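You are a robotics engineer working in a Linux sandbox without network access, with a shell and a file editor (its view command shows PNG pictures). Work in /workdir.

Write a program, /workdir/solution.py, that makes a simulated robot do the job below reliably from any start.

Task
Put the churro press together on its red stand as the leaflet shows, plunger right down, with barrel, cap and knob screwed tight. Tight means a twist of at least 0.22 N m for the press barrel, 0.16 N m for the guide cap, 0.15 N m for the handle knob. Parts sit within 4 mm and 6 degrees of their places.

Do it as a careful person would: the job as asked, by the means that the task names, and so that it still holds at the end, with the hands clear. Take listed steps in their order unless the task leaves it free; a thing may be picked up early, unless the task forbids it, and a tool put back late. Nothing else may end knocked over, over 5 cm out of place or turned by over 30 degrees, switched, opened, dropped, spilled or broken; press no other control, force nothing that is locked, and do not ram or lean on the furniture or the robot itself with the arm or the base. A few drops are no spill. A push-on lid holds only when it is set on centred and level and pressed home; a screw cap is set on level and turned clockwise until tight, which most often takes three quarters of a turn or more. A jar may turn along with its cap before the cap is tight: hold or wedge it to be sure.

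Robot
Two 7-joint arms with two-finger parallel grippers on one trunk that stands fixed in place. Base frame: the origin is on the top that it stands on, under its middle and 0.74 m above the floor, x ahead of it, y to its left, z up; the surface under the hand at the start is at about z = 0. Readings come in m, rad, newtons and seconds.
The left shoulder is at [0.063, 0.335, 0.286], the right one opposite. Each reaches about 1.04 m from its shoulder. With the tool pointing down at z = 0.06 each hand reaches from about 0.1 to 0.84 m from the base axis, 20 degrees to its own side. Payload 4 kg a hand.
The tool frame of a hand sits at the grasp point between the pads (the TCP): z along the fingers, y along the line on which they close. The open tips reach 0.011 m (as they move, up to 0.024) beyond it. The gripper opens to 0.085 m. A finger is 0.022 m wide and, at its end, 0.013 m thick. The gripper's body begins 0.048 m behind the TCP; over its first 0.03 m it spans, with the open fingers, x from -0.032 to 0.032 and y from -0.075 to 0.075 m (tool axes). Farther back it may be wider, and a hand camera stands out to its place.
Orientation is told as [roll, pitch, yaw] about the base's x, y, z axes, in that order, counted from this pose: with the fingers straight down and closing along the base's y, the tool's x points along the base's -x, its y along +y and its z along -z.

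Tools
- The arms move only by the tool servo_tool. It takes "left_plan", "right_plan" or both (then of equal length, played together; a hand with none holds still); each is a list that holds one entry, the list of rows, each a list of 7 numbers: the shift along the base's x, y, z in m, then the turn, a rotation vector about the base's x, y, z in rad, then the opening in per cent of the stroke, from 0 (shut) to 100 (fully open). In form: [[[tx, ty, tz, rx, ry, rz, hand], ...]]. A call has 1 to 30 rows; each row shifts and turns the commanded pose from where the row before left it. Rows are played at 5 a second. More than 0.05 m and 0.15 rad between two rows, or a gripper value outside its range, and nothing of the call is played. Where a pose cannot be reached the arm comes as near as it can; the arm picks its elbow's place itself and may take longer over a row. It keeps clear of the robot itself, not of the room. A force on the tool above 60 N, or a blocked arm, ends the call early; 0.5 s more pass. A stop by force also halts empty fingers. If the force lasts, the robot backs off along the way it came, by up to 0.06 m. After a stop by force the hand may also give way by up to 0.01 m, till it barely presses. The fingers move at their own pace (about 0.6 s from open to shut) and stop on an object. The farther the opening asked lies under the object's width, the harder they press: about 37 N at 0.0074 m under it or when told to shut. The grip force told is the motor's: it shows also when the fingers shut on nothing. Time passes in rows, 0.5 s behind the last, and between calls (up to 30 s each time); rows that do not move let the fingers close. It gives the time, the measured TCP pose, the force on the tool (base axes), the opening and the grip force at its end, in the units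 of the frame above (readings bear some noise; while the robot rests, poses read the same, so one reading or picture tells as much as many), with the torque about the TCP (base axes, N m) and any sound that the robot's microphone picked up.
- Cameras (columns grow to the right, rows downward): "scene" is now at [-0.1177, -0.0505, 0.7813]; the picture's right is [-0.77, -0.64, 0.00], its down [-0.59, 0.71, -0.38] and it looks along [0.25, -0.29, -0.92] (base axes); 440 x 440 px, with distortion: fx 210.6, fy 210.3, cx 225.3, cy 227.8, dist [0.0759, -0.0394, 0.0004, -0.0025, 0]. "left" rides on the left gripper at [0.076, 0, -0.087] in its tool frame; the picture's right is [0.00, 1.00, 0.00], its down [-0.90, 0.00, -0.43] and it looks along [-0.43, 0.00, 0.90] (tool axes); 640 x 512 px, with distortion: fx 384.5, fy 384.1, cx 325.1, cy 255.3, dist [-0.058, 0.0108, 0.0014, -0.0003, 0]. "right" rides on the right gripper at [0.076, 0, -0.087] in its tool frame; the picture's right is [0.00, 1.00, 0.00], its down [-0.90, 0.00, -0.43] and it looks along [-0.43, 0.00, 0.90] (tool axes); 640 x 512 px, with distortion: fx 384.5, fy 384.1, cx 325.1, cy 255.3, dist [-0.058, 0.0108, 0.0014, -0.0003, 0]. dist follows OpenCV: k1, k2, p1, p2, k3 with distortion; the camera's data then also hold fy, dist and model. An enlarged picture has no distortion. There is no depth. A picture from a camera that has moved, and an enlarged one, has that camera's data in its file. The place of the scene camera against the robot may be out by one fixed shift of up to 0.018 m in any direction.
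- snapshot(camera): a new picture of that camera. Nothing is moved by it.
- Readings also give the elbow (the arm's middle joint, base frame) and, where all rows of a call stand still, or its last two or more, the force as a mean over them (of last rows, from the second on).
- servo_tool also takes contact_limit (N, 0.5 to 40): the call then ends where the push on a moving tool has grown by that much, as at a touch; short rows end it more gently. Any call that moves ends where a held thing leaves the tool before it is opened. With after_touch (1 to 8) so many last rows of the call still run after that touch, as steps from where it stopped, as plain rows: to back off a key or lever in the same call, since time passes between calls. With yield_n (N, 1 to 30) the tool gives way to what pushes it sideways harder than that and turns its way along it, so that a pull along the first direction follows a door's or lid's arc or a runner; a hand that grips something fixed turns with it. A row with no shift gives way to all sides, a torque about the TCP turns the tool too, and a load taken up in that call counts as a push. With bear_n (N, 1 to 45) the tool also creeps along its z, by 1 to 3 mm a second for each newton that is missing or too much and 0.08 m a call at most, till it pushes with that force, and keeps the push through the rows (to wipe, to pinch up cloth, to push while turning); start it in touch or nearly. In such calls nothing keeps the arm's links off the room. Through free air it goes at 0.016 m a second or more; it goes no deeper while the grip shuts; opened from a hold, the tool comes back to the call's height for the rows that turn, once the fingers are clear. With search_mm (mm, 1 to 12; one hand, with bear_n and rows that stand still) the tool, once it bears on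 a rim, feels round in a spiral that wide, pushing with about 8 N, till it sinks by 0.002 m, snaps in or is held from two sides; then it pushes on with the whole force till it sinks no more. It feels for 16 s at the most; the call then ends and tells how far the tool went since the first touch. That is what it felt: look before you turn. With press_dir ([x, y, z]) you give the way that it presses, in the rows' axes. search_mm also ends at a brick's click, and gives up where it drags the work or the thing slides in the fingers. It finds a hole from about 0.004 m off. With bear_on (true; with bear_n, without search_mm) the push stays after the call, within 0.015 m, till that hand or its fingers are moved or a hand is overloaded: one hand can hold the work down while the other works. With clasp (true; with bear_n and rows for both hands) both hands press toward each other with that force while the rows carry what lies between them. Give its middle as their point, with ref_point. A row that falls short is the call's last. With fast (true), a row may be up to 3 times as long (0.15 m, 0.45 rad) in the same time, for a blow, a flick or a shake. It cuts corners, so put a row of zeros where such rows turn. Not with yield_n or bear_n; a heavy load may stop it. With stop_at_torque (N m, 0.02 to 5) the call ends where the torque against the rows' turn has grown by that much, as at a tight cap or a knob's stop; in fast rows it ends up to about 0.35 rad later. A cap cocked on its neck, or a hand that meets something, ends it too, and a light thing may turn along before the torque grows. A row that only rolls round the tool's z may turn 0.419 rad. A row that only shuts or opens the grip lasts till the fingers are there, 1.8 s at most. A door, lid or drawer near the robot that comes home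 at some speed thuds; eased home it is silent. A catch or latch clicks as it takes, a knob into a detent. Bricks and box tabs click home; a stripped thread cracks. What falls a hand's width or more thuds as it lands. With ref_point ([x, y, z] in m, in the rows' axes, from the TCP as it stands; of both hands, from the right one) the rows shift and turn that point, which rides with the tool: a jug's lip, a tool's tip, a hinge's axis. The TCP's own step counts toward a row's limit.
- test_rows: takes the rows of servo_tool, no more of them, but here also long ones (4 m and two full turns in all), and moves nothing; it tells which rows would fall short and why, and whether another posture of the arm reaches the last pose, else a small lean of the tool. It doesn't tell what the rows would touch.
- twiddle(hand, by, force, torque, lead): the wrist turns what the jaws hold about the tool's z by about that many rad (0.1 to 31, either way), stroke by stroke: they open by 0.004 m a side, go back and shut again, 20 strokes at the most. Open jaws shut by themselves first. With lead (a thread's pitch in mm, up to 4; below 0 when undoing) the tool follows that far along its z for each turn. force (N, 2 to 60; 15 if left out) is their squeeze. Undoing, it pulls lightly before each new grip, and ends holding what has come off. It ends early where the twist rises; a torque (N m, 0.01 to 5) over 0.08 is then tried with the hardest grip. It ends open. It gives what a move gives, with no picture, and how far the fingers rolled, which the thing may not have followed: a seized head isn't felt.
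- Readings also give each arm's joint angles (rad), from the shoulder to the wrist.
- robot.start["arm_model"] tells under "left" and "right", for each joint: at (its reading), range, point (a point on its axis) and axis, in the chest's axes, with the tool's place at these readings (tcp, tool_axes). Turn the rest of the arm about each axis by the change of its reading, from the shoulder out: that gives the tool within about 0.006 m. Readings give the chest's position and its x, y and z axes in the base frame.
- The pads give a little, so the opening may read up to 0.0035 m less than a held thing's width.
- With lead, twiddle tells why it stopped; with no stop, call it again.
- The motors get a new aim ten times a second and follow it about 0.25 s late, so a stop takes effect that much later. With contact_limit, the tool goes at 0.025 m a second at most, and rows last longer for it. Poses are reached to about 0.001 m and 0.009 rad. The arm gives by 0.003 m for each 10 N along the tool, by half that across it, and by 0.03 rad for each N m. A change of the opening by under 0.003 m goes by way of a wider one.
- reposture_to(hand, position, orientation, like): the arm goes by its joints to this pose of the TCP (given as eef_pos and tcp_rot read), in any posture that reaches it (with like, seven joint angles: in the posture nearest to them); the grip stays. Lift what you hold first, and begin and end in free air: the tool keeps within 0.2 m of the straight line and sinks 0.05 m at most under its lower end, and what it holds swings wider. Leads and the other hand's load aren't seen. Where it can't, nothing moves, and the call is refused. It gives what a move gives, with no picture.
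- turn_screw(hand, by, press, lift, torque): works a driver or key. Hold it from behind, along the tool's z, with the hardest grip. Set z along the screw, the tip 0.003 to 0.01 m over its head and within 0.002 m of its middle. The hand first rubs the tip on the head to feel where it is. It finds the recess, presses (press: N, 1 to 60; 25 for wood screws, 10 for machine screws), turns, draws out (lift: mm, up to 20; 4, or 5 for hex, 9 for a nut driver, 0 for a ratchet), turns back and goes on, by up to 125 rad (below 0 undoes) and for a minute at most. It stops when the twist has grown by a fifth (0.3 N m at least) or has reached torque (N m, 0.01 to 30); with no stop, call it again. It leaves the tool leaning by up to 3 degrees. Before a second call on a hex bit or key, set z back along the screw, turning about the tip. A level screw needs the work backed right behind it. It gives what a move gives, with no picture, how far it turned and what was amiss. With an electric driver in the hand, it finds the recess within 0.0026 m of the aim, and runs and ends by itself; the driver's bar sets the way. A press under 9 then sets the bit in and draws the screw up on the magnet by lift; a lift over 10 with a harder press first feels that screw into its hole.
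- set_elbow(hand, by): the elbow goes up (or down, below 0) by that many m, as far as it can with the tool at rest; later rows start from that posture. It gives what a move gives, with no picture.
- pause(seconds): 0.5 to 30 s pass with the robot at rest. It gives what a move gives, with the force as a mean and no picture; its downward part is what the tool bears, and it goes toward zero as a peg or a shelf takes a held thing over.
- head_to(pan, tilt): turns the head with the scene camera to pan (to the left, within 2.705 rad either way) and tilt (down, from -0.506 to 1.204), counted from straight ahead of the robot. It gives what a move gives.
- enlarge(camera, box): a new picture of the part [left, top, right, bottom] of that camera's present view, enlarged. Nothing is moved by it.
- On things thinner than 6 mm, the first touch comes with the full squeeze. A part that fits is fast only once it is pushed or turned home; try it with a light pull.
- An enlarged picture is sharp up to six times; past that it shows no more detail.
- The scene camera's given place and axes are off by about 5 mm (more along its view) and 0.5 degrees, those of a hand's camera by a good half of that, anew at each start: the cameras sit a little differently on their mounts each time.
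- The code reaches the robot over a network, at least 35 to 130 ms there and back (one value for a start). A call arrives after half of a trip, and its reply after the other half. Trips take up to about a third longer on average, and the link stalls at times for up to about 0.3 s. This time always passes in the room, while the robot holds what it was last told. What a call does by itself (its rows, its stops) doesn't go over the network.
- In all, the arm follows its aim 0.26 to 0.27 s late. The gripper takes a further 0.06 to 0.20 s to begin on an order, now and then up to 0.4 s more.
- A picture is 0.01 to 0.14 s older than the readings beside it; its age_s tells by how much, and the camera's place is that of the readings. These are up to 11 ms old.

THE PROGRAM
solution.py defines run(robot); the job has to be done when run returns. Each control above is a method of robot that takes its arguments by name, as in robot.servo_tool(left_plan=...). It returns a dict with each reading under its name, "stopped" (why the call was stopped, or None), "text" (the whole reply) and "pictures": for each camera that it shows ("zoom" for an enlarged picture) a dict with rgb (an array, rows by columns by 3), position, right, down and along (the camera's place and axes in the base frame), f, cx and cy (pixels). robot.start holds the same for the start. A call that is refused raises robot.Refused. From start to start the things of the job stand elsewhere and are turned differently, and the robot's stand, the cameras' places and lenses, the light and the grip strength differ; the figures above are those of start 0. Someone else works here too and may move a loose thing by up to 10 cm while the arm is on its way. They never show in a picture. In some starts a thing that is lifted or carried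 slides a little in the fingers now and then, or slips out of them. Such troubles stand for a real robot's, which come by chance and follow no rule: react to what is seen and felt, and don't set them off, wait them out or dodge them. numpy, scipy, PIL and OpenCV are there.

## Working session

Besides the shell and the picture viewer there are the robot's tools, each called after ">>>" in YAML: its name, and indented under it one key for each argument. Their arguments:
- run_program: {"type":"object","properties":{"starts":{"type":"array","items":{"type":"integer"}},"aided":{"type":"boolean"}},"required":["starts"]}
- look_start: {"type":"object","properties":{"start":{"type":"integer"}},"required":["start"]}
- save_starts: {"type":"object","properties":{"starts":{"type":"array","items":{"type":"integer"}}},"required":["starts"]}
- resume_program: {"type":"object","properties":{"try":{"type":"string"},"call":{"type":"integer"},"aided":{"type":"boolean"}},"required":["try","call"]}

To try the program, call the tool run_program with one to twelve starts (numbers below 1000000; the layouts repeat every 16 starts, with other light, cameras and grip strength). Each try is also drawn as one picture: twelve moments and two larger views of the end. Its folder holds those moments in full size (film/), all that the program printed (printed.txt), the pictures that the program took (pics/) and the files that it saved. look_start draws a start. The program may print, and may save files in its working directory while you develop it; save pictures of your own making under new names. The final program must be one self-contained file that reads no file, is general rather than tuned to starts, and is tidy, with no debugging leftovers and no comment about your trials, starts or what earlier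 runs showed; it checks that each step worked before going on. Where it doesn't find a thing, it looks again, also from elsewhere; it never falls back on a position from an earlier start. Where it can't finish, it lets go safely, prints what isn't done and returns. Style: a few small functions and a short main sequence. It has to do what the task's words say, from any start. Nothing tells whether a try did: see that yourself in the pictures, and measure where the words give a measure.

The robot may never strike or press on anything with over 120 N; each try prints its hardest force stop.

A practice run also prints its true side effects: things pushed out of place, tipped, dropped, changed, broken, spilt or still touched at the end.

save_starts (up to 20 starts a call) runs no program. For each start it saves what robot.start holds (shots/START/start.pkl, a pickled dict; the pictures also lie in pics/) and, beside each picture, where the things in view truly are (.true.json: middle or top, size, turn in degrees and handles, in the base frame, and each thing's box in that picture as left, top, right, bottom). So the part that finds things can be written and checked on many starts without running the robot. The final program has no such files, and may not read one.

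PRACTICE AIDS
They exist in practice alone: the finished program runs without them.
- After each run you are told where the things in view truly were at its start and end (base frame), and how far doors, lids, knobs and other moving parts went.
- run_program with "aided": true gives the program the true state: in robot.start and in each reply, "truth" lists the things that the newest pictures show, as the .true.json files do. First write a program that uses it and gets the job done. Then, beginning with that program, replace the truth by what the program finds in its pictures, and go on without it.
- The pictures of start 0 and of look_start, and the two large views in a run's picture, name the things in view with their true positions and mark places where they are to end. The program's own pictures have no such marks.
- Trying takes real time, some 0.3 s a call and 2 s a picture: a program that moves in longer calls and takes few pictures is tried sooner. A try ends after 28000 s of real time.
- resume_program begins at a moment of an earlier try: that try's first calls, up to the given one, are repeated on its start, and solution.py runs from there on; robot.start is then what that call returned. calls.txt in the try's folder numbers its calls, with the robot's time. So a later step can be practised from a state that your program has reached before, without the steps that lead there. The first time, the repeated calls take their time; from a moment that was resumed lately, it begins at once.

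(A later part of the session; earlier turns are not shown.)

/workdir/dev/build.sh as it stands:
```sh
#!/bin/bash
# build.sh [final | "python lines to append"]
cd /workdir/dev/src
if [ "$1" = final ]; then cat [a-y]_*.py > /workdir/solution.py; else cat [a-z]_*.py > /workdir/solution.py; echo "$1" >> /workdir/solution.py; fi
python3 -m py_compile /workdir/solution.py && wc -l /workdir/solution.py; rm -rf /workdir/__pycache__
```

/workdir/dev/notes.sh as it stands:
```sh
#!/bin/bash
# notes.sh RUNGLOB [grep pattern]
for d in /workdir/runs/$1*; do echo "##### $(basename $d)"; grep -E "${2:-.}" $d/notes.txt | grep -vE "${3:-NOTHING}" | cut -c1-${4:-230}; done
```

```bash
cd /workdir; cat dev/src/e_job.py; cat dev/src/z_dev.py
```

```text
# ---------------------------------------------------------------- picking up


@dataclass
class Part:
    """A part's sizes in m; its heights on the press are those of its foot over the table."""

    name: str
    width: float  # between the fingers
    grip: float  # the fingertips stay this far over its foot
    entry: float  # below this height it may touch the press
    rest: float  # it is let go at this height
    home: float  # it belongs at this height
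    twist: float = 0.0  # it is tightened with this many N m
    pitch: float = 0.0


NOZZLE = Part("nozzle", 0.0454, 0.037, 0.096, 0.0595, 0.057)
BARREL = Part("barrel", 0.054, 0.080, 0.106, 0.095, 0.090, 0.35, 0.002)
PLUNGER = Part("plunger", 0.012, 0.109, 0.205, 0.106, 0.106)
CAP = Part("cap", 0.038, 0.0145, 0.271, 0.202, 0.197, 0.26, 0.002)
HANDLE = Part("handle", 0.022, 0.003, 0.271, 0.244, 0.244)
KNOB = Part("knob", 0.0296, 0.010, 0.271, 0.269, 0.263, 0.24, 0.001)
PLAY = 0.018  # the open fingers are this much wider than the part
HOVER = 0.07 * UP
LEANS = np.radians([0, 8, 16, 22, 28, 34, 40, 46, 55, 65, 78, 90])


def grasp_pose(part, foot, direction, lean=0.0):
    """The tool's pose that has an upright part's axis between the pads, and the tips as low as they may go."""
    axes, aside = pointing(direction, lean), 9 * MM * np.sin(lean) * np.cos(lean)
    height = part.grip + 6 * MM * np.cos(lean) + (11 * MM - abs(aside)) * abs(np.sin(lean))
    return frame(foot + height * UP - axes @ (aside, 0, reach_of_tips(part.width) - 6 * MM), axes)


def over_press(bench, hold, height, direction):
    """The tool's pose that has the held part upright on the press's axis, with the camera toward `direction`."""
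    tool = inverse(hold)
    return frame(bench.on_axis(height), spin(UP, direction - heading(tool[:3, 1]) - np.pi / 2)) @ tool


def setting_direction(bench, part, hold):
    """The side from which the arm can lower the held part on the press, or None."""
    hand, points = bench.hand, bench.points(part.name)
    heights = np.linspace(part.rest, max(part.rest + HOVER[2], part.entry + 0.025), 3)
    for turn in sorted(np.arange(-2.4, 2.5, 0.4), key=lambda turn: abs(turn - 0.8 * (part is HANDLE))):
        direction = hand.bearing(bench.on_axis(0)) + turn
        poses = [over_press(bench, hold, height, direction) for height in heights]
        if hand.can_follow(poses) and min(clearance(pose, part.width + PLAY, points) for pose in poses) > 0.001:
            return direction
    return None


def grasps(hand, part, pose):
    """All the ways to grip a part in this pose that the arm reaches, each with a cost for its awkwardness."""
    upright = tilt(pose) < 0.3
    front = heading(pose[:3, :3].T @ (level(hand.bearing(pose[:3, 3])) if upright else UP))
    directions = (np.pi * np.arange(2)) if part is HANDLE else front + np.radians(np.arange(0, 360, 15 if upright else 180))
    for direction, lean in itertools.product(directions, np.r_[LEANS, -LEANS[1:]]):
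        grasp = pose @ grasp_pose(part, np.zeros(3), direction, lean)
        angles, slant = hand.posture(grasp), np.pi - tilt(grasp)
        if angles is not None and abs(angles[6]) < 2.4 and slant < 1 and hand.can_follow([shifted(grasp, HOVER)]):
            yield 0.004 * (abs(lean) + slant + lean**2 + slant**2 + (lean < 0)) + 0.002 * angles[6] ** 2, grasp, pose


def choose_grasp(bench, part):
    """The grasp with the most room round it, of those in which the arm can also set the part on the press."""
    points, best, choice = bench.points(part.name), -1, None
    ends = [bench.loose[part.name]] + [bench.loose[part.name] @ frame(0.115 * UP, FLIP)] * (part is BARREL)
    options = [option for pose in ends for option in grasps(bench.hand, part, pose)]
    for cost, grasp, pose in sorted(options, key=lambda option: option[0]):
        if best > 0.021 - cost:
            break
        poses = [shifted(grasp, share * HOVER) for share in (0, 0.5, 1)]
        room, soft = (min(clearance(p, part.width + PLAY, near) for p in poses) for near in (points, bench.clutter))
        merit = min(room, 0.015) + 0.4 * np.clip(soft, -0.01, 0.015) - cost
        if room > 0.001 and merit > best and setting_direction(bench, part, inverse(grasp) @ pose) is not None:
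            best, choice, bench.loose[part.name] = merit, grasp, pose
    if choice is None:
        raise Failed(f"there is no room to grip the {part.name}")
    return choice


def check_grip(bench, part):
    if abs(bench.hand.width - part.width + 0.001) > 0.004:
        raise Failed(f"the fingers are {bench.hand.width / MM:.0f} mm apart, so the {part.name} is not held properly")


def measure_hold(bench, part):
    """Measures how the part sits in the fingers now."""
    check_grip(bench, part)
    view = bench.look()
    axes, pose = view.tool[:3, :3], view.tool @ bench.held[1]
    swing = np.cross(axes.T, pose[:3, 3] - view.tool[:3, 3]).T
    slack = np.block([[axes, swing], [np.zeros((3, 3)), axes]]) * (0.002, 0.0005, 0.002, 0.01, 0.05, 0.01)
    fits = [fit(part.name, pose, [view], slack, (5, 4, 3, 2, 2))]
    for angle in (0,) if fits[0][1][0] > 0.55 else (0, -0.13, 0.13, -0.28, 0.28, -0.5, 0.5):
        swung = turned(pose, spin(axes[:, 1], angle), view.tool[:3, 3])
        fits.append(fit(part.name, swung, [view], slack, (36, 12, 6, 5, 4, 3, 2, 2)))
    pose, support = max(fits, key=lambda item: item[1][0])
    if support[0] > SURE:
        bench.held = part.name, inverse(view.tool) @ pose


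def pick(bench, part):
    hand, name = bench.hand, part.name
    grasp = choose_grasp(bench, part)
    hand.opening = part.width + PLAY
    bench.travel(shifted(grasp, HOVER))
    pose, sure = judged(name, bench.loose[name], [bench.look()])
    if sure < SURE:
        raise Failed(f"the {name} is no longer where it was seen")
    grasp = pose @ inverse(bench.loose[name]) @ grasp
    hand.move(shifted(grasp, HOVER * 0.9))
    if hand.feel(grasp[:3, 3] - hand.pose[:3, 3], 4, 5 * MM):
        raise Failed(f"the hand touched something on its way down to the {name}")
    hand.centre(grasp)
    hand.grip(0)
    check_grip(bench, part)
    hold = inverse(hand.pose) @ pose
    bench.held = name, shifted(hold, -Y * placed(hold, part.grip * UP)[1])
    measure_hold(bench, part)
    bench.taken_from = hand.pose @ bench.held[1]
    del bench.loose[name]
    hand.move(shifted(hand.pose, HOVER), (0.02, 0.1))


def let_go(bench, part):
    """Opens the fingers and lifts the hand clear."""
    hand = bench.hand
    hand.grip(max(hand.width, part.width) + PLAY)
    bench.held = None
    hand.move(shifted(hand.pose, np.clip(HIGH - hand.pose[2, 3], 0, HOVER[2]) * UP), (0.02, 0.1))


def put_back(bench, part):
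    """Frees the hand after trouble: a part that is still held goes back to where it was taken from."""
    hand = bench.hand
    hand.load()
    if bench.held and hand.width > 0.003:
        goal = bench.taken_from @ inverse(bench.held[1])
        bench.travel(shifted(goal, HOVER))
        hand.feel(goal[:3, 3] - hand.pose[:3, 3] - 0.003 * UP, 4, 3 * MM)
    if hand.width > 0.003:
        let_go(bench, part)
    bench.held = None


# ---------------------------------------------------------------- setting on


def foot_height(bench):
    return (bench.hand.pose @ bench.held[1])[2, 3]


def lower(bench, part):
    """Lowers the held part till it touches; returns whether it is down in its place."""
    bench.hand.feel((part.rest - 0.003 - foot_height(bench)) * UP, 4)
    check_grip(bench, part)
    if foot_height(bench) > part.rest + 2.5 * MM:
        measure_hold(bench, part)
    return foot_height(bench) < part.rest + 2.5 * MM


def feel_for_hole(bench):
    bench.hand.play(np.zeros((3, 6)), bear_n=6, search_mm=4, press_dir=[0, 0, -1])
    bench.hand.play([np.r_[1.5 * MM * UP, 0, 0, 0]])


def turn_pushing(bench, turns):
    """Turns the held part about its axis under a light push, so that it sinks where the square or thread lines up."""
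    hand = bench.hand
    pivot = (hand.pose @ bench.held[1])[:3, 3] - hand.pose[:3, 3]
    hand.play([np.r_[0, 0, 0, turn * UP] for turn in turns], bear_n=4, press_dir=[0, 0, -1], ref_point=pivot.tolist())
    hand.play([np.r_[1.5 * MM * UP, 0, 0, 0]])


def caught(bench, free_load):
    """Starts the knob on its thread; if it has taken, a small lift brings the plunger and the handle along."""
    turn_pushing(bench, [0.08] * 5 + [-0.08] * 5)
    bench.hand.play([np.r_[1.5 * MM * UP, 0, 0, 0]] * 2)
    heavier = bench.hand.load() < free_load - 0.7
    return lower(bench, KNOB) and heavier


def set_on(bench, part):
    """Carries the held part over the press and lowers it into its place by touch."""
    hand = bench.hand
    for _ in range(3):
        direction = setting_direction(bench, part, bench.held[1])
        if direction is None:
            raise Failed(f"the {part.name} sits too crooked in the fingers")
        bench.travel(over_press(bench, bench.held[1], part.entry + 0.025, direction))
        measure_hold(bench, part)
        goal = over_press(bench, bench.held[1], part.entry + 0.005, direction)
        hand.move(goal, (0.01, 0.05))
        hand.centre(goal, bench.held[1][:3, 3])
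        free_load = hand.load()
        for attempt in range(4):
            if lower(bench, part) and (part is not KNOB or caught(bench, free_load)):
                return
            if part is HANDLE and attempt % 2 == 0 and foot_height(bench) < part.entry - 0.005:
                turn_pushing(bench, [0.055 if attempt else -0.055] * 30)
            elif attempt < 3:
                feel_for_hole(bench)
        short = foot_height(bench) - part.rest
        hand.move(shifted(hand.pose, (part.entry + 0.025 - foot_height(bench)) * UP), (0.01, 0.05))
    raise Failed(f"the {part.name} does not go into its place; it stops {short / MM:.0f} mm over it")


def clear_of_post(bench):
    """Turns the seated handle away from where the other hand is going to block it."""
    hand, bearing = bench.hand, bench.hand.bearing(bench.on_axis(0))
    wanted = bearing + wrap(heading(bench.stand[:3, 0]) - 0.6 - bearing, np.pi)
    turn = wrap(wanted - heading(hand.pose[:3, 0]))
    hand.play([np.r_[MM * UP, 0, 0, 0]])
    hand.move(turned(hand.pose, spin(UP, turn), bench.on_axis(0)), (0.01, 0.08))
    lower(bench, HANDLE)


def seen_in_place(bench, part, height, direction=0.0):
    """Looks at the press from above, then from the sides; returns whether the part sits level on it at this height."""
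    hand, name = bench.hand, part.name
    pose, slack = frame(bench.on_axis(height), spin(UP, direction)), np.diag([0.0005, 0.0005, 0.003, 0.02, 0.02, 0.1])
    hand.opening = STROKE
    for turn in (0, -1.2, 1.2):
        bench.press[name] = pose
        bench.travel(shifted(grasp_pose(part, pose[:3, 3], hand.bearing(pose[:3, 3]) + turn), HOVER))
        del bench.press[name]
        found, support = fit(name, pose, [bench.look()], slack, (8, 6, 4, 3, 2, 2))
        level_and_down = np.linalg.norm((found - pose)[:3, 3]) < 0.003 and tilt(found) < np.radians(4)
        if level_and_down and support[0] > (0.2 if part is PLUNGER else 0.4):
            bench.press[name] = found
            return True
    return False


def put_in(bench, part):
    """Picks a part up and sets it on the press, starting afresh where it has moved, slips or will not go in."""
    name, direction = part.name, 0.0
    for attempt in range(6):
        try:
            if attempt > 1 or name not in bench.loose or not seen_again(bench, name):
                search(bench, part)
            pick(bench, part)
            set_on(bench, part)
            if part is HANDLE:
                clear_of_post(bench)
            direction = heading((bench.hand.pose @ bench.held[1])[:3, 0])
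            let_go(bench, part)
        except Failed as trouble:
            print(f"{name}: {trouble}")
            put_back(bench, part)
        if name not in bench.loose and seen_in_place(bench, part, part.rest if part.twist else part.home, direction):
            return
    raise Failed(f"the {name} could not be put in")


# ---------------------------------------------------------------- screwing


def screw(bench, part):
    """Turns a part down stroke by stroke till the twist rises."""
    hand, bearing, rolled = bench.hand, bench.hand.bearing(bench.on_axis(0)), 0.0
    needed = 2 * np.pi * (part.rest - part.home) / part.pitch
    hand.opening = part.width + 0.012
    hand.move(shifted(grasp_pose(part, bench.on_axis(part.rest), bearing + 1.3), HOVER))
    while rolled < needed + 16:
        height = max(part.rest - part.pitch * rolled / (2 * np.pi), part.home)
        grasp = grasp_pose(part, bench.on_axis(height), bearing + 1.3)
        hand.move(grasp, (0.02, 0.35), fast=True)
        hand.centre(grasp)
        reply = hand.call("twiddle", hand=hand.side, by=2.6, force=22, torque=part.twist, lead=part.pitch / MM)
        rolled += reply["fingers rolled"]
        if reply["stopped"]:
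            break
    let_go(bench, part)
    if "torque asked" not in (reply["stopped"] or "") or rolled < 0.6 * needed:
        raise Failed(f"the {part.name} did not come tight: {rolled:.0f} rad, {reply['stopped']}")


def block_handle(bench):
    """Sets the other hand's shut fingers in the way of the handle, where the leaflet has it end."""
    helper = bench.helper
    end = bench.stand[:3, 1] * np.sign(bench.stand[:3, 1] @ (helper.shoulder - bench.on_axis(0)))
    ahead = np.cross(end, UP)
    along = unit(-0.82 * end - 0.57 * ahead - 0.17 * UP)
    across = unit(np.cross(along, UP))
    tip = bench.on_axis(HANDLE.home + 0.01) + 0.0445 * end + 0.021 * ahead
    post = frame(tip - reach_of_tips(0) * along, np.c_[np.cross(across, along), across, along])
    helper.grip(0)
    helper.swing(shifted(post, -0.22 * along))
    bench.way_back = [shifted(post, -0.22 * along)]
    helper.move(shifted(post, -0.04 * along))
    if helper.feel(post[:3, 3] - helper.pose[:3, 3], 5, 4 * MM):
        raise Failed("the other hand met something on its way to the handle")
    helper.centre(post)


def withdraw_helper(bench):
    while bench.way_back:
        bench.helper.move(bench.way_back.pop())


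def tighten(bench, part):
    if part is KNOB:
        block_handle(bench)
    screw(bench, part)
    withdraw_helper(bench)
    if not seen_in_place(bench, part, part.home):
        raise Failed(f"the {part.name} is not seen screwed down")


# ---------------------------------------------------------------- the job


def run(robot):
    bench, to_do = Bench(robot), [NOZZLE, BARREL, PLUNGER, CAP, HANDLE, KNOB]
    try:
        survey(bench)
        while to_do:
            put_in(bench, to_do[0])
            if to_do[0].twist:
                tighten(bench, to_do[0])
            to_do.pop(0)
        if not seen_in_place(bench, HANDLE, HANDLE.home, heading(bench.stand[:3, 1])):
            print("not done: the handle is not seen right down and across the stand")
    except (Failed, robot.Refused) as trouble:
        print(f"not done: {', '.join(part.name for part in to_do)} ({trouble})")
        for step in (withdraw_helper, lambda bench: to_do and put_back(bench, to_do[0])):
            with contextlib.suppress(Failed, robot.Refused):
                step(bench)


# ---- development only
import pickle as _pk, time as _tm, traceback as _tb
_LOG, _NOTES = [], []
_NAMES={'star nozzle':'nozzle','press barrel':'barrel','plunger':'plunger','guide cap':'cap','cross handle':'handle','handle knob':'knob','nozzle rest':'rest'}
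class _Rec:
    def __init__(s, robot): s.r=robot; s.start=robot.start; s.Refused=robot.Refused; s.last=robot.start
    def __getattr__(s, name):
        def f(**k):
            if name=='servo_tool' and _DROP and _B[0].held and _DROP.get(_B[0].held[0],-1)>=0 and 'right_plan' in k and 'bear_n' not in k:
                rows=k['right_plan'][0]; n=_B[0].held[0]
                for i,row in enumerate(rows):
                    _DROP[n]-=np.linalg.norm(row[:3])
                    if _DROP[n]<0:
                        w=min(100,(_B[0].hand.width+0.006)/0.085*100)
                        k['right_plan']=[rows[:max(i-1,0)]+[x[:6]+[w] for x in rows[max(i-1,0):i+2]]+[[0]*6+[w]]*2]; k.pop('contact_limit',0)
                        s.r.servo_tool(**k); r=dict(s.r.servo_tool(right_plan=[[[0,0,0,0,0,0,0]]*4])); r['stopped']='forced drop'
                        _LOG.append((name,k,r)); s.last=r; _note('DROP',n,r['right_eef_pos'],r['right_width']); return r
            try: r=getattr(s.r,name)(**k)
            except s.r.Refused as e: _note('REFUSED',name,str(e)[:200]); raise
            _LOG.append((name,k,dict(r))); s.last=r
            extra=[l[:170] for l in r['text'].split('\n') if not l.startswith(('left_','right_','chest','head','time_s','right joints','left joints','truth','stops so','fingers rolled','strokes','stopped:')) and name!='snapshot']
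            if extra or name=='pause' or name=='twiddle' or 'contact_limit' in k or 'bear_n' in k:
                h='left' if 'left_plan' in k else 'right'
                _note('   .',name,{a:b for a,b in k.items() if a in('contact_limit','bear_n','search_mm')},r.get('fingers rolled',''),np.round(np.array(r[h+'_eef_pos'])*1e3,1),'F',r[h+'_ft_force'],'w',r[h+'_width'],r['stopped'] if name=='twiddle' else '',[e.replace('the force on the tool changed by as much as was asked','TOUCH').split('; the commanded')[0] for e in extra])
            return r
        return f
def _note(*a):
    _NOTES.append(f"{len(_LOG):4d} {_R[0].last.get('time_s',0):6.1f} "+' '.join(str(x) for x in a))
def _truth(name):
    for n,k,r in _LOG[::-1]:
        if n=='snapshot':
            for t in r.get('truth',[]):
                if _NAMES.get(t['name'])==name: return {a:b for a,b in t.items() if a in('centre','foot_top_z','yaw','tilt','tipped','lean','leans')}
            return None
def _p(pose): return f"{np.round(pose[:3,3]*1e3,1)} ax {np.round(np.degrees(pose[:2,2]),1)} yaw {np.degrees(heading(pose[:3,0])):.0f}"
def _wrap(name, after):
    f=globals()[name]
    def g(*a,**k):
        r=f(*a,**k); after(r,*a,**k); return r
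    globals()[name]=g
_R=[None]; _B=[None]; _FITS=[]
def _fitlog(r,name,pose,views,*a,**k): _FITS.append(r[1].round(2)[-3:].tolist())
_wrap('fit',_fitlog)
_wrap('survey',lambda r,b:(_note('stand',_p(b.stand),'mount',np.round(b.hand.camera.mount[:3,3]*1e3,1),'found',list(b.loose),'cpu',round(_tm.process_time())),_LOG.append(('mount',{},{'mount':b.hand.camera.mount,'stand':b.stand}))))
_wrap('search',lambda r,b,p:_note('search',p.name,_p(b.loose[p.name]),'tilt',round(np.degrees(tilt(b.loose[p.name]))),'mid',np.round(placed(b.loose[p.name],(SKINS[p.name].min(0)+SKINS[p.name].max(0))/2)*1e3),_truth(p.name)))
_wrap('best_of',lambda r,name,*a:_note('find',name,round(r[1],2),(_p(r[0]),round(np.degrees(tilt(r[0])))) if r[0] is not None else None))
_wrap('choose_grasp',lambda r,b,p:_note('== grasp',p.name,_p(b.loose[p.name]),'slant',round(np.degrees(np.arccos(min(1,-r[2,2])))),'lean',round(np.degrees(np.arcsin(np.clip(-r[:3,0]@b.loose[p.name][:3,2],-1,1)))),'turn',round(np.degrees(wrap(heading(r[:3,0])-b.hand.bearing(b.loose[p.name][:3,3])))),'room',round(1e3*clearance(r,p.width+PLAY,b.points(p.name))),round(1e3*clearance(r,p.width+PLAY,b.clutter))))
_mh=measure_hold
def measure_hold(b,p):
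    before=b.held[1]; _mh(b,p); d=b.held[1]
    _LOG.append(('hold',{},{'name':p.name,'before':before,'after':d,'press':dict(b.press)}))
    g=(p.grip+0.008)*UP
    _note('hold',p.name,'moved',np.round((placed(d,g)-placed(before,g))*1e3,1),np.round(np.degrees(turn_between(before,d)),1),'sup',_FITS[-2:],'w',b.hand.width,_p(b.hand.pose@d),_truth(p.name))
_wrap('lower',lambda r,b,p:_note('lower',p.name,r,_p(b.hand.pose@b.held[1]),'off',np.round(((b.hand.pose@b.held[1])[:2,3]-b.stand[:2,3])*1e3,1)))
_wrap('seen_in_place',lambda r,b,p,*a:(_note('placed',p.name,r,_FITS[-1],_p(b.press[p.name]) if r else '',_truth(p.name)),_LOG.append(('placed',{},{'name':p.name,'press':dict(b.press)}))))
_sc=screw
def screw(b,p):
    n=len(_LOG)
    try: _sc(b,p)
    finally: _note('screwed',p.name,round(sum(r.get('fingers rolled',0) for _,_,r in _LOG[n:]),1))
_wrap('caught',lambda r,b,f:_note('caught',r,f))
_jd=judged
def judged(name,pose,views,*a):
    r=_jd(name,pose,views,*a)
    if len(views)==1 and views[0].tool[2,3]<0.39: _note('close',name,round(r[1],2),_FITS[-1],'moved',np.round((r[0]-pose)[:2,3]*1e3,1),_p(r[0]),_truth(name))
    return r
_DROP={}; DROPS=()
_sv=survey
def survey(b):
    _B[0]=b; _sv(b); rng=np.random.default_rng(int(abs(b.hand.camera.mount[:3,3]).sum()*1e7))
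    for p in (NOZZLE,BARREL,PLUNGER,CAP,HANDLE,KNOB):
        if p.name in DROPS and p.name in b.loose: _DROP[p.name]=rng.uniform(0.04,0.85*(np.linalg.norm((b.loose[p.name]-b.stand)[:2,3])+p.entry))
_tg=tighten
def tighten(b,p):
    if not (DROPS and p is KNOB): _tg(b,p)
_run=run
def run(robot):
    global print
    _R[0]=_Rec(robot); import builtins
    def print(*a): _note('PRINT',*a); builtins.print(*[str(x)[:70] for x in a]) if 'forced' not in a[0] else 0
    np.set_printoptions(suppress=True)
    try: _run(_R[0])
    except Exception: print(_tb.format_exc()[-150:]); _note(_tb.format_exc())
    _note('end cpu',round(_tm.process_time()))
    open('notes.txt','w').write('\n'.join(_NOTES)+'\n'); _pk.dump(_LOG,open('log.pkl','wb'))
```

```bash
cd /workdir; dev/build.sh final; ls runs | tail -14; dev/notes.sh 023_start 'DROP|search|PRINT|Trace|screwed' NOTHING 200 | head -230
```

```text
1227 /workdir/solution.py
022_start68
022_start70
023_start60
023_start62
023_start63
023_start64
023_start65
023_start66
023_start67
023_start69
023_start71
023_start72
023_start84
023_start86
##### 023_start60
  50  117.3 DROP nozzle [0.1483, -0.7236, 0.1228] 0.0
  50  117.3 PRINT nozzle: a move was stopped: forced drop
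  91    0.0 search nozzle [ 147.5 -723.9    0. ] ax [0. 0.] yaw 0 tilt 0 mid [ 148. -724.   24.] {'centre': [0.148, -0.724, 0.025], 'yaw': 166.0, 'tilt': 0, 'foot_top_z': [0.0, 0.049]}
 141  273.0 DROP barrel [0.0252, -0.6554, 0.1696] 0.0
 141  273.0 PRINT barrel: a move was stopped: forced drop
 182    0.0 search barrel [  24.9 -658.3    0. ] ax [0. 0.] yaw -0 tilt 0 mid [  25. -658.   57.] {'centre': [0.025, -0.658, 0.058], 'yaw': -150.0, 'tilt': 0, 'foot_top_z': [0.0, 0.115]}
 248  510.0 screwed barrel 15.8
 269  539.4 DROP plunger [0.0068, -0.5103, 0.2873] 0.0002
 269  539.4 PRINT plunger: a move was stopped: forced drop
 305    0.0 search plunger [   7.1 -513.7    0. ] ax [0. 0.] yaw 0 tilt 0 mid [   7. -514.   83.] {'centre': [0.008, -0.513, 0.083], 'yaw': 173.0, 'tilt': 0, 'foot_top_z': [0.0, 0.165]}
 359  705.0 DROP cap [0.2467, -0.451, 0.2312] 0.0
 359  705.0 PRINT cap: a move was stopped: forced drop
 401    0.0 search cap [ 260.7 -419.9    0. ] ax [0. 0.] yaw 0 tilt 0 mid [ 261. -420.   14.] {'centre': [0.261, -0.419, 0.015], 'yaw': 19.0, 'tilt': 0, 'foot_top_z': [0.0, 0.029]}
 468  953.6 screwed cap 15.8
 492  991.9 DROP handle [0.1738, -0.5561, 0.3594] 0.0
 492  991.9 PRINT handle: a move was stopped: forced drop
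 532    0.0 search handle [ 346.  -484.8    0. ] ax [0. 0.] yaw 15 tilt 0 mid [ 346. -485.   10.] {'centre': [0.347, -0.484, 0.01], 'yaw': -165.0, 'tilt': 180, 'foot_top_z': [0.0, 0.019]}
 593 1174.2 DROP knob [0.1792, -0.515, 0.3198] 0.0002
 593 1174.2 PRINT knob: a move was stopped: forced drop
 652    0.0 PRINT knob: the knob is nowhere to be seen
 713    0.0 PRINT knob: the knob is nowhere to be seen
 774    0.0 PRINT knob: the knob is nowhere to be seen
 835    0.0 PRINT knob: the knob is nowhere to be seen
 896    0.0 PRINT knob: the knob is nowhere to be seen
 910    0.0 PRINT not done: knob (the knob could not be put in)
##### 023_start62
  46  119.1 PRINT nozzle: the fingers are 0 mm apart, so the nozzle is not held properly
  67  150.1 DROP nozzle [0.1311, -0.2, 0.1701] 0.0001
  67  150.1 PRINT nozzle: a move was stopped: forced drop
 102    0.0 search nozzle [   4.1 -195.9   49. ] ax [ 0. -0.] yaw 0 tilt 180 mid [   4. -196.   24.] {'centre': [0.004, -0.195, 0.025], 'yaw': 107.0, 'tilt': 180, 'foot_top_z': [0.0, 0.049]}
 102    0.0 PRINT nozzle: there is no room to grip the nozzle
 129    0.0 search nozzle [   4.2 -195.8   49. ] ax [ 0. -0.] yaw 0 tilt 180 mid [   4. -196.   24.] {'centre': [0.004, -0.195, 0.025], 'yaw': 107.0, 'tilt': 180, 'foot_top_z': [0.0, 0.049]}
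 129    0.0 PRINT nozzle: there is no room to grip the nozzle
 156    0.0 search nozzle [   4.2 -195.9   49. ] ax [-0. -0.] yaw -0 tilt 180 mid [   4. -196.   24.] {'centre': [0.004, -0.195, 0.025], 'yaw': 107.0, 'tilt': 180, 'foot_top_z': [0.0, 0.049]}
 156    0.0 PRINT nozzle: there is no room to grip the nozzle
 183    0.0 search nozzle [   4.1 -195.8   49. ] ax [-0. -0.] yaw -0 tilt 180 mid [   4. -196.   24.] {'centre': [0.004, -0.195, 0.025], 'yaw': 107.0, 'tilt': 180, 'foot_top_z': [0.0, 0.049]}
 183    0.0 PRINT nozzle: there is no room to grip the nozzle
 186  416.5 PRINT not done: nozzle, barrel, plunger, cap, handle, knob (the nozzle could not be put in)
##### 023_start63
  51  123.0 DROP nozzle [0.2632, -0.3384, 0.1886] 0.0
  51  123.0 PRINT nozzle: a move was stopped: forced drop
  92    0.0 search nozzle [ 316.7 -223.9   49. ] ax [ 0. -0.] yaw 0 tilt 180 mid [ 317. -224.   24.] {'centre': [0.317, -0.225, 0.025], 'yaw': 52.0, 'tilt': 180, 'foot_top_z': [0.0, 0.049]}
  92    0.0 PRINT nozzle: there is no room to grip the nozzle
 124    0.0 search nozzle [ 316.8 -224.2   49. ] ax [ 0. -0.] yaw 0 tilt 180 mid [ 317. -224.   24.] {'centre': [0.317, -0.225, 0.025], 'yaw': 52.0, 'tilt': 180, 'foot_top_z': [0.0, 0.049]}
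 124    0.0 PRINT nozzle: there is no room to grip the nozzle
 158    0.0 search nozzle [ 316.9 -224.1   49. ] ax [ 0. -0.] yaw 0 tilt 180 mid [ 317. -224.   24.] {'centre': [0.317, -0.225, 0.025], 'yaw': 52.0, 'tilt': 180, 'foot_top_z': [0.0, 0.049]}
 158    0.0 PRINT nozzle: there is no room to grip the nozzle
 190    0.0 search nozzle [ 316.7 -224.    49. ] ax [ 0. -0.] yaw 0 tilt 180 mid [ 317. -224.   24.] {'centre': [0.317, -0.225, 0.025], 'yaw': 52.0, 'tilt': 180, 'foot_top_z': [0.0, 0.049]}
 190    0.0 PRINT nozzle: there is no room to grip the nozzle
 222    0.0 search nozzle [ 316.8 -224.    49. ] ax [ 0. -0.] yaw 0 tilt 180 mid [ 317. -224.   24.] {'centre': [0.317, -0.225, 0.025], 'yaw': 52.0, 'tilt': 180, 'foot_top_z': [0.0, 0.049]}
 222    0.0 PRINT nozzle: there is no room to grip the nozzle
 225  528.3 PRINT not done: nozzle, barrel, plunger, cap, handle, knob (the nozzle could not be put in)
##### 023_start64
  45  116.8 PRINT nozzle: the fingers are 0 mm apart, so the nozzle is not held properly
  65  152.6 DROP nozzle [0.2999, -0.4798, 0.1531] 0.0
  65  152.6 PRINT nozzle: a move was stopped: forced drop
 137    0.0 PRINT nozzle: the nozzle is nowhere to be seen
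 210    0.0 PRINT nozzle: the nozzle is nowhere to be seen
 283    0.0 PRINT nozzle: the nozzle is nowhere to be seen
 356    0.0 PRINT nozzle: the nozzle is nowhere to be seen
 369    0.0 PRINT not done: nozzle, barrel, plunger, cap, handle, knob (the nozzle could not be put in)
##### 023_start65
  51  120.5 DROP nozzle [0.1538, -0.5689, 0.2019] 0.0001
  51  120.5 PRINT nozzle: a move was stopped: forced drop
  93    0.0 search nozzle [ 121.  -656.2    9.9] ax [-22.5 -45.8] yaw -26 tilt 63 mid [ 111. -676.   21.] {'centre': [0.111, -0.675, 0.021], 'yaw': -165.0, 'tilt': 63, 'foot_top_z': [-0.022, 0.064]}
  93    0.0 PRINT nozzle: there is no room to grip the nozzle
 126    0.0 search nozzle [ 120.8 -656.2    9.9] ax [-22.2 -46. ] yaw -26 tilt 63 mid [ 111. -676.   21.] {'centre': [0.111, -0.675, 0.021], 'yaw': -165.0, 'tilt': 63, 'foot_top_z': [-0.022, 0.064]}
 126    0.0 PRINT nozzle: there is no room to grip the nozzle
 159    0.0 search nozzle [ 120.8 -656.2    9.9] ax [-22.3 -45.9] yaw -26 tilt 63 mid [ 111. -676.   21.] {'centre': [0.111, -0.675, 0.021], 'yaw': -165.0, 'tilt': 63, 'foot_top_z': [-0.022, 0.064]}
 159    0.0 PRINT nozzle: there is no room to grip the nozzle
 192    0.0 search nozzle [ 120.8 -656.1    9.9] ax [-22.3 -45.9] yaw -26 tilt 63 mid [ 111. -676.   21.] {'centre': [0.111, -0.675, 0.021], 'yaw': -165.0, 'tilt': 63, 'foot_top_z': [-0.022, 0.064]}
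 192    0.0 PRINT nozzle: there is no room to grip the nozzle
 225    0.0 search nozzle [ 120.8 -656.3    9.9] ax [-22.2 -46. ] yaw -26 tilt 63 mid [ 111. -676.   21.] {'centre': [0.111, -0.675, 0.021], 'yaw': -165.0, 'tilt': 63, 'foot_top_z': [-0.022, 0.064]}
 225    0.0 PRINT nozzle: there is no room to grip the nozzle
 228  533.5 PRINT not done: nozzle, barrel, plunger, cap, handle, knob (the nozzle could not be put in)
##### 023_start66
  50  119.6 DROP nozzle [0.2502, -0.5507, 0.1253] 0.0
  50  119.6 PRINT nozzle: a move was stopped: forced drop
  91    0.0 search nozzle [ 235.2 -554.6    9.9] ax [-49.4 -12.9] yaw -75 tilt 63 mid [ 214. -560.   21.] {'centre': [0.215, -0.56, 0.021], 'yaw': -23.0, 'tilt': 63, 'foot_top_z': [-0.02, 0.062]}
  91    0.0 PRINT nozzle: there is no room to grip the nozzle
 123    0.0 search nozzle [ 235.2 -554.6    9.9] ax [-49.4 -12.9] yaw -75 tilt 63 mid [ 214. -560.   21.] {'centre': [0.215, -0.56, 0.021], 'yaw': -23.0, 'tilt': 63, 'foot_top_z': [-0.02, 0.062]}
 123    0.0 PRINT nozzle: there is no room to grip the nozzle
 155    0.0 search nozzle [ 235.4 -554.5    9.9] ax [-49.4 -12.9] yaw -75 tilt 63 mid [ 214. -560.   21.] {'centre': [0.215, -0.56, 0.021], 'yaw': -23.0, 'tilt': 63, 'foot_top_z': [-0.02, 0.062]}
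 155    0.0 PRINT nozzle: there is no room to grip the nozzle
 188    0.0 search nozzle [ 235.2 -554.5    9.9] ax [-49.4 -13. ] yaw -75 tilt 63 mid [ 214. -560.   21.] {'centre': [0.215, -0.56, 0.021], 'yaw': -23.0, 'tilt': 63, 'foot_top_z': [-0.02, 0.062]}
 188    0.0 PRINT nozzle: there is no room to grip the nozzle
 220    0.0 search nozzle [ 235.3 -554.5    9.9] ax [-49.4 -12.9] yaw -75 tilt 63 mid [ 214. -560.   21.] {'centre': [0.215, -0.56, 0.021], 'yaw': -23.0, 'tilt': 63, 'foot_top_z': [-0.02, 0.062]}
 220    0.0 PRINT nozzle: there is no room to grip the nozzle
 223  493.0 PRINT not done: nozzle, barrel, plunger, cap, handle, knob (the nozzle could not be put in)
##### 023_start67
  51  121.6 DROP nozzle [0.1944, -0.6595, 0.1689] 0.0001
  51  121.6 PRINT nozzle: a move was stopped: forced drop
  92    0.0 search nozzle [ 203.4 -686.6    9.9] ax [-50.  -10.5] yaw -78 tilt 63 mid [ 182. -691.   21.] {'centre': [0.182, -0.692, 0.021], 'yaw': 9.0, 'tilt': 63, 'foot_top_z': [-0.014, 0.056]}
 142  289.2 DROP barrel [0.1278, -0.5824, 0.2336] 0.0
 142  289.2 PRINT barrel: a move was stopped: forced drop
 184    0.0 search barrel [   2.2 -796.4   27. ] ax [52.5 22.9] yaw 114 tilt 90 mid [  55. -774.   27.] {'centre': [0.054, -0.774, 0.027], 'yaw': 114.0, 'tilt': 90, 'foot_top_z': [-0.011, 0.065]}
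 200  408.6 PRINT barrel: a move was stopped: stopped in row 23 (right hand): the arm was blocked (upper arm on something outside); the commanded pose is now the measured one
 246    0.0 search barrel [  -5.7 -779.    27. ] ax [52.6 22.8] yaw 113 tilt 90 mid [  47. -756.   27.] {'centre': [0.047, -0.757, 0.027], 'yaw': 114.0, 'tilt': 90, 'foot_top_z': [0.0, 0.054]}
 262  559.9 PRINT barrel: a move was stopped: stopped in row 23 (right hand): the arm was blocked (upper arm on something outside); the commanded pose is now the measured one
 309    0.0 search barrel [  -8.4 -782.3   27. ] ax [52.6 22.7] yaw 113 tilt 90 mid [  44. -760.   27.] {'centre': [0.044, -0.76, 0.027], 'yaw': 114.0, 'tilt': 90, 'foot_top_z': [-0.003, 0.057]}
 325  709.3 PRINT barrel: a move was stopped: stopped in row 23 (right hand): the arm was blocked (upper arm on something outside); the commanded pose is now the measured one
 371    0.0 search barrel [  -7.  -785.2   27. ] ax [52.4 23.2] yaw 114 tilt 90 mid [  45. -762.   27.] {'centre': [0.045, -0.763, 0.027], 'yaw': 114.0, 'tilt': 90, 'foot_top_z': [-0.006, 0.06]}
 400  880.7    . servo_tool {'bear_n': 6, 'search_mm': 4}  [ 148.  -550.4  211.1] F [0.1, 1.5, 5.6] w 0.0532  ['the right tool went since the first touch: [0.0008, 0.0004, -0.0003]', 'hardest press of
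 406  900.9    . servo_tool {'bear_n': 6, 'search_mm': 4}  [ 148.4 -551.2  210.8] F [-2.7, -1.4, 4.3] w 0.0532  ['the right tool went since the first touch: [0.0012, -0.0003, -0.0004]', 'hardest press
 412  921.1    . servo_tool {'bear_n': 6, 'search_mm': 4}  [ 149.4 -549.2  210.4] F [2.1, -1.6, 4.0] w 0.0526  ['the right tool went since the first touch: [0.0001, 0.0002, -0.0006]', 'hardest press o
 503 1145.9 screwed barrel 33.8
 503 1145.9 PRINT not done: barrel, plunger, cap, handle, knob (the barrel did not come tight: 34 rad, None)
##### 023_start69
  51  121.4 DROP nozzle [0.2099, -0.7269, 0.1478] 0.0
  51  121.4 PRINT nozzle: a move was stopped: forced drop
  94    0.0 search nozzle [ 206.6 -703.1    9.9] ax [-42.4  28.4] yaw -124 tilt 63 mid [ 188. -691.   21.] {'centre': [0.188, -0.691, 0.021], 'yaw': -141.0, 'tilt': 64, 'foot_top_z': [-0.023, 0.065]}
 142  286.6 DROP barrel [0.142, -0.5858, 0.245] 0.0003
 142  286.6 PRINT barrel: a move was stopped: forced drop
 183    0.0 search barrel [ 124.4 -653.1   27. ] ax [  0.5 -57.3] yaw 0 tilt 90 mid [ 125. -710.   27.] {'centre': [0.125, -0.711, 0.027], 'yaw': 0.0, 'tilt': 90, 'foot_top_z': [-0.008, 0.062]}
 253  543.0 screwed barrel 15.8
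 274  574.4 DROP plunger [-0.0154, -0.5644, 0.2934] 0.0
 274  574.4 PRINT plunger: a move was stopped: forced drop
 311    0.0 search plunger [ -13.  -561.3    0. ] ax [0. 0.] yaw 0 tilt 0 mid [ -13. -561.   83.] {'centre': [-0.012, -0.561, 0.083], 'yaw': -68.0, 'tilt': 0, 'foot_top_z': [0.0, 0.165]}
 351    0.0 PRINT cap: the cap is no longer where it was seen
 373  764.3 DROP cap [0.2361, -0.4179, 0.237] 0.0
 373  764.3 PRINT cap: a move was stopped: forced drop
 414    0.0 search cap [ 196.2 -383.4    0. ] ax [0. 0.] yaw 0 tilt 0 mid [ 196. -383.   14.] {'centre': [0.196, -0.383, 0.015], 'yaw': -77.0, 'tilt': 0, 'foot_top_z': [0.0, 0.029]}
 480 1020.6 screwed cap 15.0
 503 1057.6 DROP handle [0.2695, -0.439, 0.2457] 0.0
 503 1057.6 PRINT handle: a move was stopped: forced drop
 544    0.0 search handle [ 251.6 -440.3    0. ] ax [0. 0.] yaw 79 tilt 0 mid [ 252. -440.   10.] {'centre': [0.252, -0.44, 0.01], 'yaw': -101.0, 'tilt': 0, 'foot_top_z': [0.0, 0.019]}
 560 1172.7 PRINT handle: a move was stopped: stopped in row 1 (right hand): the held thing left the tool; the commanded pose is now the measured one
 603    0.0 search handle [ 251.  -440.9    0. ] ax [0. 0.] yaw 79 tilt 0 mid [ 251. -441.   10.] {'centre': [0.251, -0.441, 0.01], 'yaw': -100.0, 'tilt': 0, 'foot_top_z': [0.0, 0.019]}
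 619 1287.7 PRINT handle: a move was stopped: stopped in row 1 (right hand): the held thing left the tool; the commanded pose is now the measured one
 662    0.0 search handle [ 221.6 -437.8   15.3] ax [55.6  5.5] yaw 96 tilt 103 mid [ 231. -437.   13.] {'centre': [0.231, -0.436, 0.01], 'yaw': -85.0, 'tilt': 0, 'foot_top_z': [0.0, 0.019]}
 662    0.0 PRINT handle: there is no room to grip the handle
 694    0.0 search handle [ 221.4 -437.7   15.1] ax [55.5  5.5] yaw 96 tilt 103 mid [ 231. -437.   13.] {'centre': [0.231, -0.436, 0.01], 'yaw': -85.0, 'tilt': 0, 'foot_top_z': [0.0, 0.019]}
 694    0.0 PRINT handle: there is no room to grip the handle
 727    0.0 search handle [ 221.5 -437.3   15.8] ax [55.5  5.5] yaw 96 tilt 103 mid [ 231. -436.   14.] {'centre': [0.231, -0.436, 0.01], 'yaw': -85.0, 'tilt': 0, 'foot_top_z': [0.0, 0.019]}
 727    0.0 PRINT handle: there is no room to grip the handle
 730 1523.8 PRINT not done: handle, knob (the handle could not be put in)
##### 023_start71
  50  121.1 DROP nozzle [0.18, -0.1576, 0.1608] 0.0004
  50  121.1 PRINT nozzle: a move was stopped: forced drop
  91    0.0 search nozzle [ 211.8 -154.2    9.9] ax [ 49.9 -10.7] yaw 78 tilt 63 mid [ 233. -159.   21.] {'centre': [0.233, -0.158, 0.021], 'yaw': 0.0, 'tilt': 64, 'foot_top_z': [-0.016, 0.058]}
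 138  292.2 DROP barrel [0.2184, -0.2838, 0.2438] 0.0
 138  292.2 PRINT barrel: a move was stopped: forced drop
 179    0.0 search barrel [ 208.8 -329.6   27. ] ax [ -5.7 -57. ] yaw -6 tilt 90 mid [ 203. -386.   27.] {'centre': [0.203, -0.387, 0.027], 'yaw': 174.0, 'tilt': 90, 'foot_top_z': [-0.011, 0.065]}
 246    0.0 search barrel [154.1 -10.2  27. ] ax [ 10.7 -56.3] yaw 11 tilt 90 mid [165. -66.  27.] {'centre': [0.165, -0.067, 0.027], 'yaw': 11.0, 'tilt': 90, 'foot_top_z': [-0.003, 0.057]}
 257  558.8 PRINT barrel: there is no free way to [ 0.212 -0.235  0.222]
 303    0.0 search barrel [159.7  -9.9  27. ] ax [ 10.7 -56.3] yaw 11 tilt 90 mid [170. -66.  27.] {'centre': [0.17, -0.066, 0.027], 'yaw': 11.0, 'tilt': 90, 'foot_top_z': [-0.007, 0.061]}
 376  847.2 screwed barrel 16.0
 398  876.3 DROP plunger [0.0639, -0.2213, 0.2056] 0.0003
 398  876.3 PRINT plunger: a move was stopped: forced drop
 437    0.0 search plunger [  65.  -226.7    0. ] ax [0. 0.] yaw 0 tilt 0 mid [  65. -227.   83.] {'centre': [0.065, -0.226, 0.083], 'yaw': -58.0, 'tilt': 0, 'foot_top_z': [0.0, 0.165]}
 489 1058.5 DROP cap [0.2398, -0.217, 0.3244] 0.0
 489 1058.5 PRINT cap: a move was stopped: forced drop
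 530    0.0 search cap [269.8 -22.9  28.4] ax [ 0. -0.] yaw 0 tilt 180 mid [270. -23.  14.] {'centre': [0.27, -0.023, 0.015], 'yaw': -163.0, 'tilt': 180, 'foot_top_z': [0.0, 0.029]}
 530    0.0 PRINT cap: there is no room to grip the cap
 563    0.0 search cap [269.8 -22.6  28.4] ax [ 0. -0.] yaw 0 tilt 180 mid [270. -23.  14.] {'centre': [0.27, -0.023, 0.015], 'yaw': -163.0, 'tilt': 180, 'foot_top_z': [0.0, 0.029]}
 563    0.0 PRINT cap: there is no room to grip the cap
 596    0.0 search cap [270.2 -22.9  28.4] ax [ 0. -0.] yaw 0 tilt 180 mid [270. -23.  14.] {'centre': [0.27, -0.023, 0.015], 'yaw': -163.0, 'tilt': 180, 'foot_top_z': [0.0, 0.029]}
 596    0.0 PRINT cap: there is no room to grip the cap
 629    0.0 search cap [270.1 -22.9  28.4] ax [ 0. -0.] yaw 0 tilt 180 mid [270. -23.  14.] {'centre': [0.27, -0.023, 0.015], 'yaw': -163.0, 'tilt': 180, 'foot_top_z': [0.0, 0.029]}
 629    0.0 PRINT cap: there is no room to grip the cap
 662    0.0 search cap [270.1 -22.6  28.4] ax [ 0. -0.] yaw 0 tilt 180 mid [270. -23.  14.] {'centre': [0.27, -0.023, 0.015], 'yaw': -163.0, 'tilt': 180, 'foot_top_z': [0.0, 0.029]}
 662    0.0 PRINT cap: there is no room to grip the cap
 665 1490.8 PRINT not done: cap, handle, knob (the cap could not be put in)
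##### 023_start72
  52  127.4 DROP nozzle [0.0499, -0.2276, 0.1606] 0.0001
  52  127.4 PRINT nozzle: a move was stopped: forced drop
  87    0.0 search nozzle [  38.6 -234.7    0. ] ax [0. 0.] yaw 0 tilt 0 mid [  39. -235.   24.] {'centre': [0.039, -0.234, 0.025], 'yaw': 145.0, 'tilt': 0, 'foot_top_z': [0.0, 0.049]}
 133  276.9 PRINT barrel: a move was stopped: stopped in row 6 (right hand): the held thing left the tool; the commanded pose is now the measured one
 175    0.0 search barrel [ 189.9 -483.1    0. ] ax [0. 0.] yaw -0 tilt 0 mid [ 190. -483.   57.] {'centre': [0.19, -0.483, 0.058], 'yaw': 158.0, 'tilt': 0, 'foot_top_z': [0.0, 0.115]}
 190  400.7 DROP barrel [0.2273, -0.3969, 0.2131] 0.0002
 190  400.7 PRINT barrel: a move was stopped: forced drop
 232    0.0 search barrel [ 104.  -503.4   27. ] ax [49.7 28.5] yaw 120 tilt 90 mid [ 153. -475.   27.] {'centre': [0.154, -0.474, 0.027], 'yaw': 120.0, 'tilt': 90, 'foot_top_z': [-0.011, 0.065]}
 247  526.5 PRINT barrel: a move was stopped: stopped in row 6 (right hand): the held thing left the tool; the commanded pose is now the measured one
 290    0.0 search barrel [ 115.5 -497.    27. ] ax [50.3 27.5] yaw 119 tilt 90 mid [ 166. -470.   27.] {'centre': [0.166, -0.469, 0.027], 'yaw': 119.0, 'tilt': 90, 'foot_top_z': [-0.011, 0.065]}
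 379  874.4 screwed barrel 33.8
 379  874.4 PRINT not done: barrel, plunger, cap, handle, knob (the barrel did not come tight: 34 rad, None)
##### 023_start84
  48  122.3 DROP nozzle [0.1589, -0.6056, 0.1797] 0.0
  48  122.3 PRINT nozzle: a move was stopped: forced drop
 119    0.0 PRINT nozzle: the nozzle is nowhere to be seen
 162    0.0 search nozzle [ 149.  -642.7    9.4] ax [-8.4 45. ] yaw -169 tilt 53 mid [ 145. -623.   24.] {'centre': [0.145, -0.624, 0.025], 'yaw': -27.0, 'tilt': 50, 'foot_top_z': [-0.02, 0.069]}
 212  451.9 DROP barrel [0.0997, -0.6726, 0.2028] 0.0
 212  451.9 PRINT barrel: a move was stopped: forced drop
 253    0.0 search barrel [  71.8 -705.9    0. ] ax [0. 0.] yaw -0 tilt 0 mid [  72. -706.   57.] {'centre': [0.071, -0.706, 0.058], 'yaw': 173.0, 'tilt': 0, 'foot_top_z': [0.0, 0.115]}
 312  705.5 screwed barrel 15.8
 331  733.5 DROP plunger [0.0239, -0.4429, 0.2004] 0.0001
 331  733.5 PRINT plunger: a move was stopped: forced drop
 367    0.0 search plunger [  25.5 -437.3    0. ] ax [0. 0.] yaw -0 tilt 0 mid [  26. -437.   83.] {'centre': [0.025, -0.438, 0.083], 'yaw': -18.0, 'tilt': 0, 'foot_top_z': [0.0, 0.165]}
 411  893.8 PRINT cap: the fingers are 0 mm apart, so the cap is not held properly
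 445    0.0 search cap [ 277.1 -292.5    0. ] ax [0. 0.] yaw -0 tilt 0 mid [ 277. -293.   14.] {'centre': [0.277, -0.293, 0.015], 'yaw': 94.0, 'tilt': 0, 'foot_top_z': [0.0, 0.029]}
 458 1002.8 DROP cap [0.2554, -0.4561, 0.2525] 0.0
 458 1002.8 PRINT cap: a move was stopped: forced drop
 499    0.0 search cap [ 263.3 -424.4   28.4] ax [-0. -0.] yaw -0 tilt 180 mid [ 263. -424.   14.] {'centre': [0.263, -0.425, 0.015], 'yaw': -169.0, 'tilt': 180, 'foot_top_z': [0.0, 0.029]}
 499    0.0 PRINT cap: there is no room to grip the cap
 531    0.0 search cap [ 263.3 -424.5   28.4] ax [-0. -0.] yaw -0 tilt 180 mid [ 263. -424.   14.] {'centre': [0.263, -0.425, 0.015], 'yaw': -169.0, 'tilt': 180, 'foot_top_z': [0.0, 0.029]}
 531    0.0 PRINT cap: there is no room to grip the cap
 563    0.0 search cap [ 263.4 -424.4   28.4] ax [-0. -0.] yaw -0 tilt 180 mid [ 263. -424.   14.] {'centre': [0.263, -0.425, 0.015], 'yaw': -169.0, 'tilt': 180, 'foot_top_z': [0.0, 0.029]}
 563    0.0 PRINT cap: there is no room to grip the cap
 595    0.0 search cap [ 263.3 -424.5   28.4] ax [ 0. -0.] yaw 0 tilt 180 mid [ 263. -425.   14.] {'centre': [0.263, -0.425, 0.015], 'yaw': -169.0, 'tilt': 180, 'foot_top_z': [0.0, 0.029]}
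 595    0.0 PRINT cap: there is no room to grip the cap
 598 1350.1 PRINT not done: cap, handle, knob (the cap could not be put in)
##### 023_start86
  47  117.2 PRINT nozzle: the nozzle sits too crooked in the fingers
  50  127.1 DROP nozzle [0.2818, -0.4844, 0.073] 0.0002
  90    0.0 search nozzle [ 316.6 -461.5    1.7] ax [ 3.3 -7.6] yaw 0 tilt 8 mid [ 318. -465.   26.] {'centre': [0.318, -0.465, 0.026], 'yaw': -24.0, 'tilt': 9, 'foot_top_z': [-0.004, 0.056]}
 137  280.2 DROP barrel [0.1765, -0.4258, 0.1724] 0.0002
 137  280.2 PRINT barrel: a move was stopped: forced drop
 179    0.0 search barrel [ 175.8 -424.3    0. ] ax [0. 0.] yaw -0 tilt 0 mid [ 176. -424.   57.] {'centre': [0.176, -0.425, 0.058], 'yaw': -164.0, 'tilt': 0, 'foot_top_z': [0.0, 0.115]}
 248  523.8 screwed barrel 15.8
 270  557.2 DROP plunger [0.2055, -0.2704, 0.375] 0.0001
 270  557.2 PRINT plunger: a move was stopped: forced drop
 312    0.0 search plunger [276.9   8.4  24.5] ax [-56.9  -1.4] yaw -89 tilt 97 mid [195.   6.  14.] {'centre': [0.196, 0.006, 0.014], 'yaw': -88.0, 'tilt': 98, 'foot_top_z': [-0.021, 0.048]}
 366  763.5 DROP cap [0.2589, -0.2676, 0.3141] 0.0002
 366  763.5 PRINT cap: a move was stopped: forced drop
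 407    0.0 search cap [ 259.9 -230.3    5.2] ax [5.9 6.3] yaw -0 tilt 9 mid [ 261. -229.   19.] {'centre': [0.262, -0.229, 0.019], 'yaw': 117.0, 'tilt': 9, 'foot_top_z': [-0.001, 0.04]}
 471 1012.6 screwed cap 15.6
 491 1044.8 DROP handle [0.3529, -0.4057, 0.2131] 0.0002
 491 1044.8 PRINT handle: a move was stopped: forced drop
 533    0.0 search handle [ 350.6 -408.1    0. ] ax [0. 0.] yaw 97 tilt 0 mid [ 351. -408.   10.] {'centre': [0.351, -0.408, 0.01], 'yaw': -83.0, 'tilt': 0, 'foot_top_z': [0.0, 0.019]}
 594 1221.6 DROP knob [0.2325, -0.1555, 0.1346] 0.0002
 594 1221.6 PRINT knob: a move was stopped: forced drop
 636    0.0 search knob [ 246.1 -170.8   14.6] ax [ 42.9 -38. ] yaw 48 tilt 90 mid [ 257. -180.   15.] {'centre': [0.257, -0.181, 0.015], 'yaw': -131.0, 'tilt': 90, 'foot_top_z': [-0.004, 0.035]}
 685    0.0 PRINT not done: the handle is not seen right down and across the stand
```

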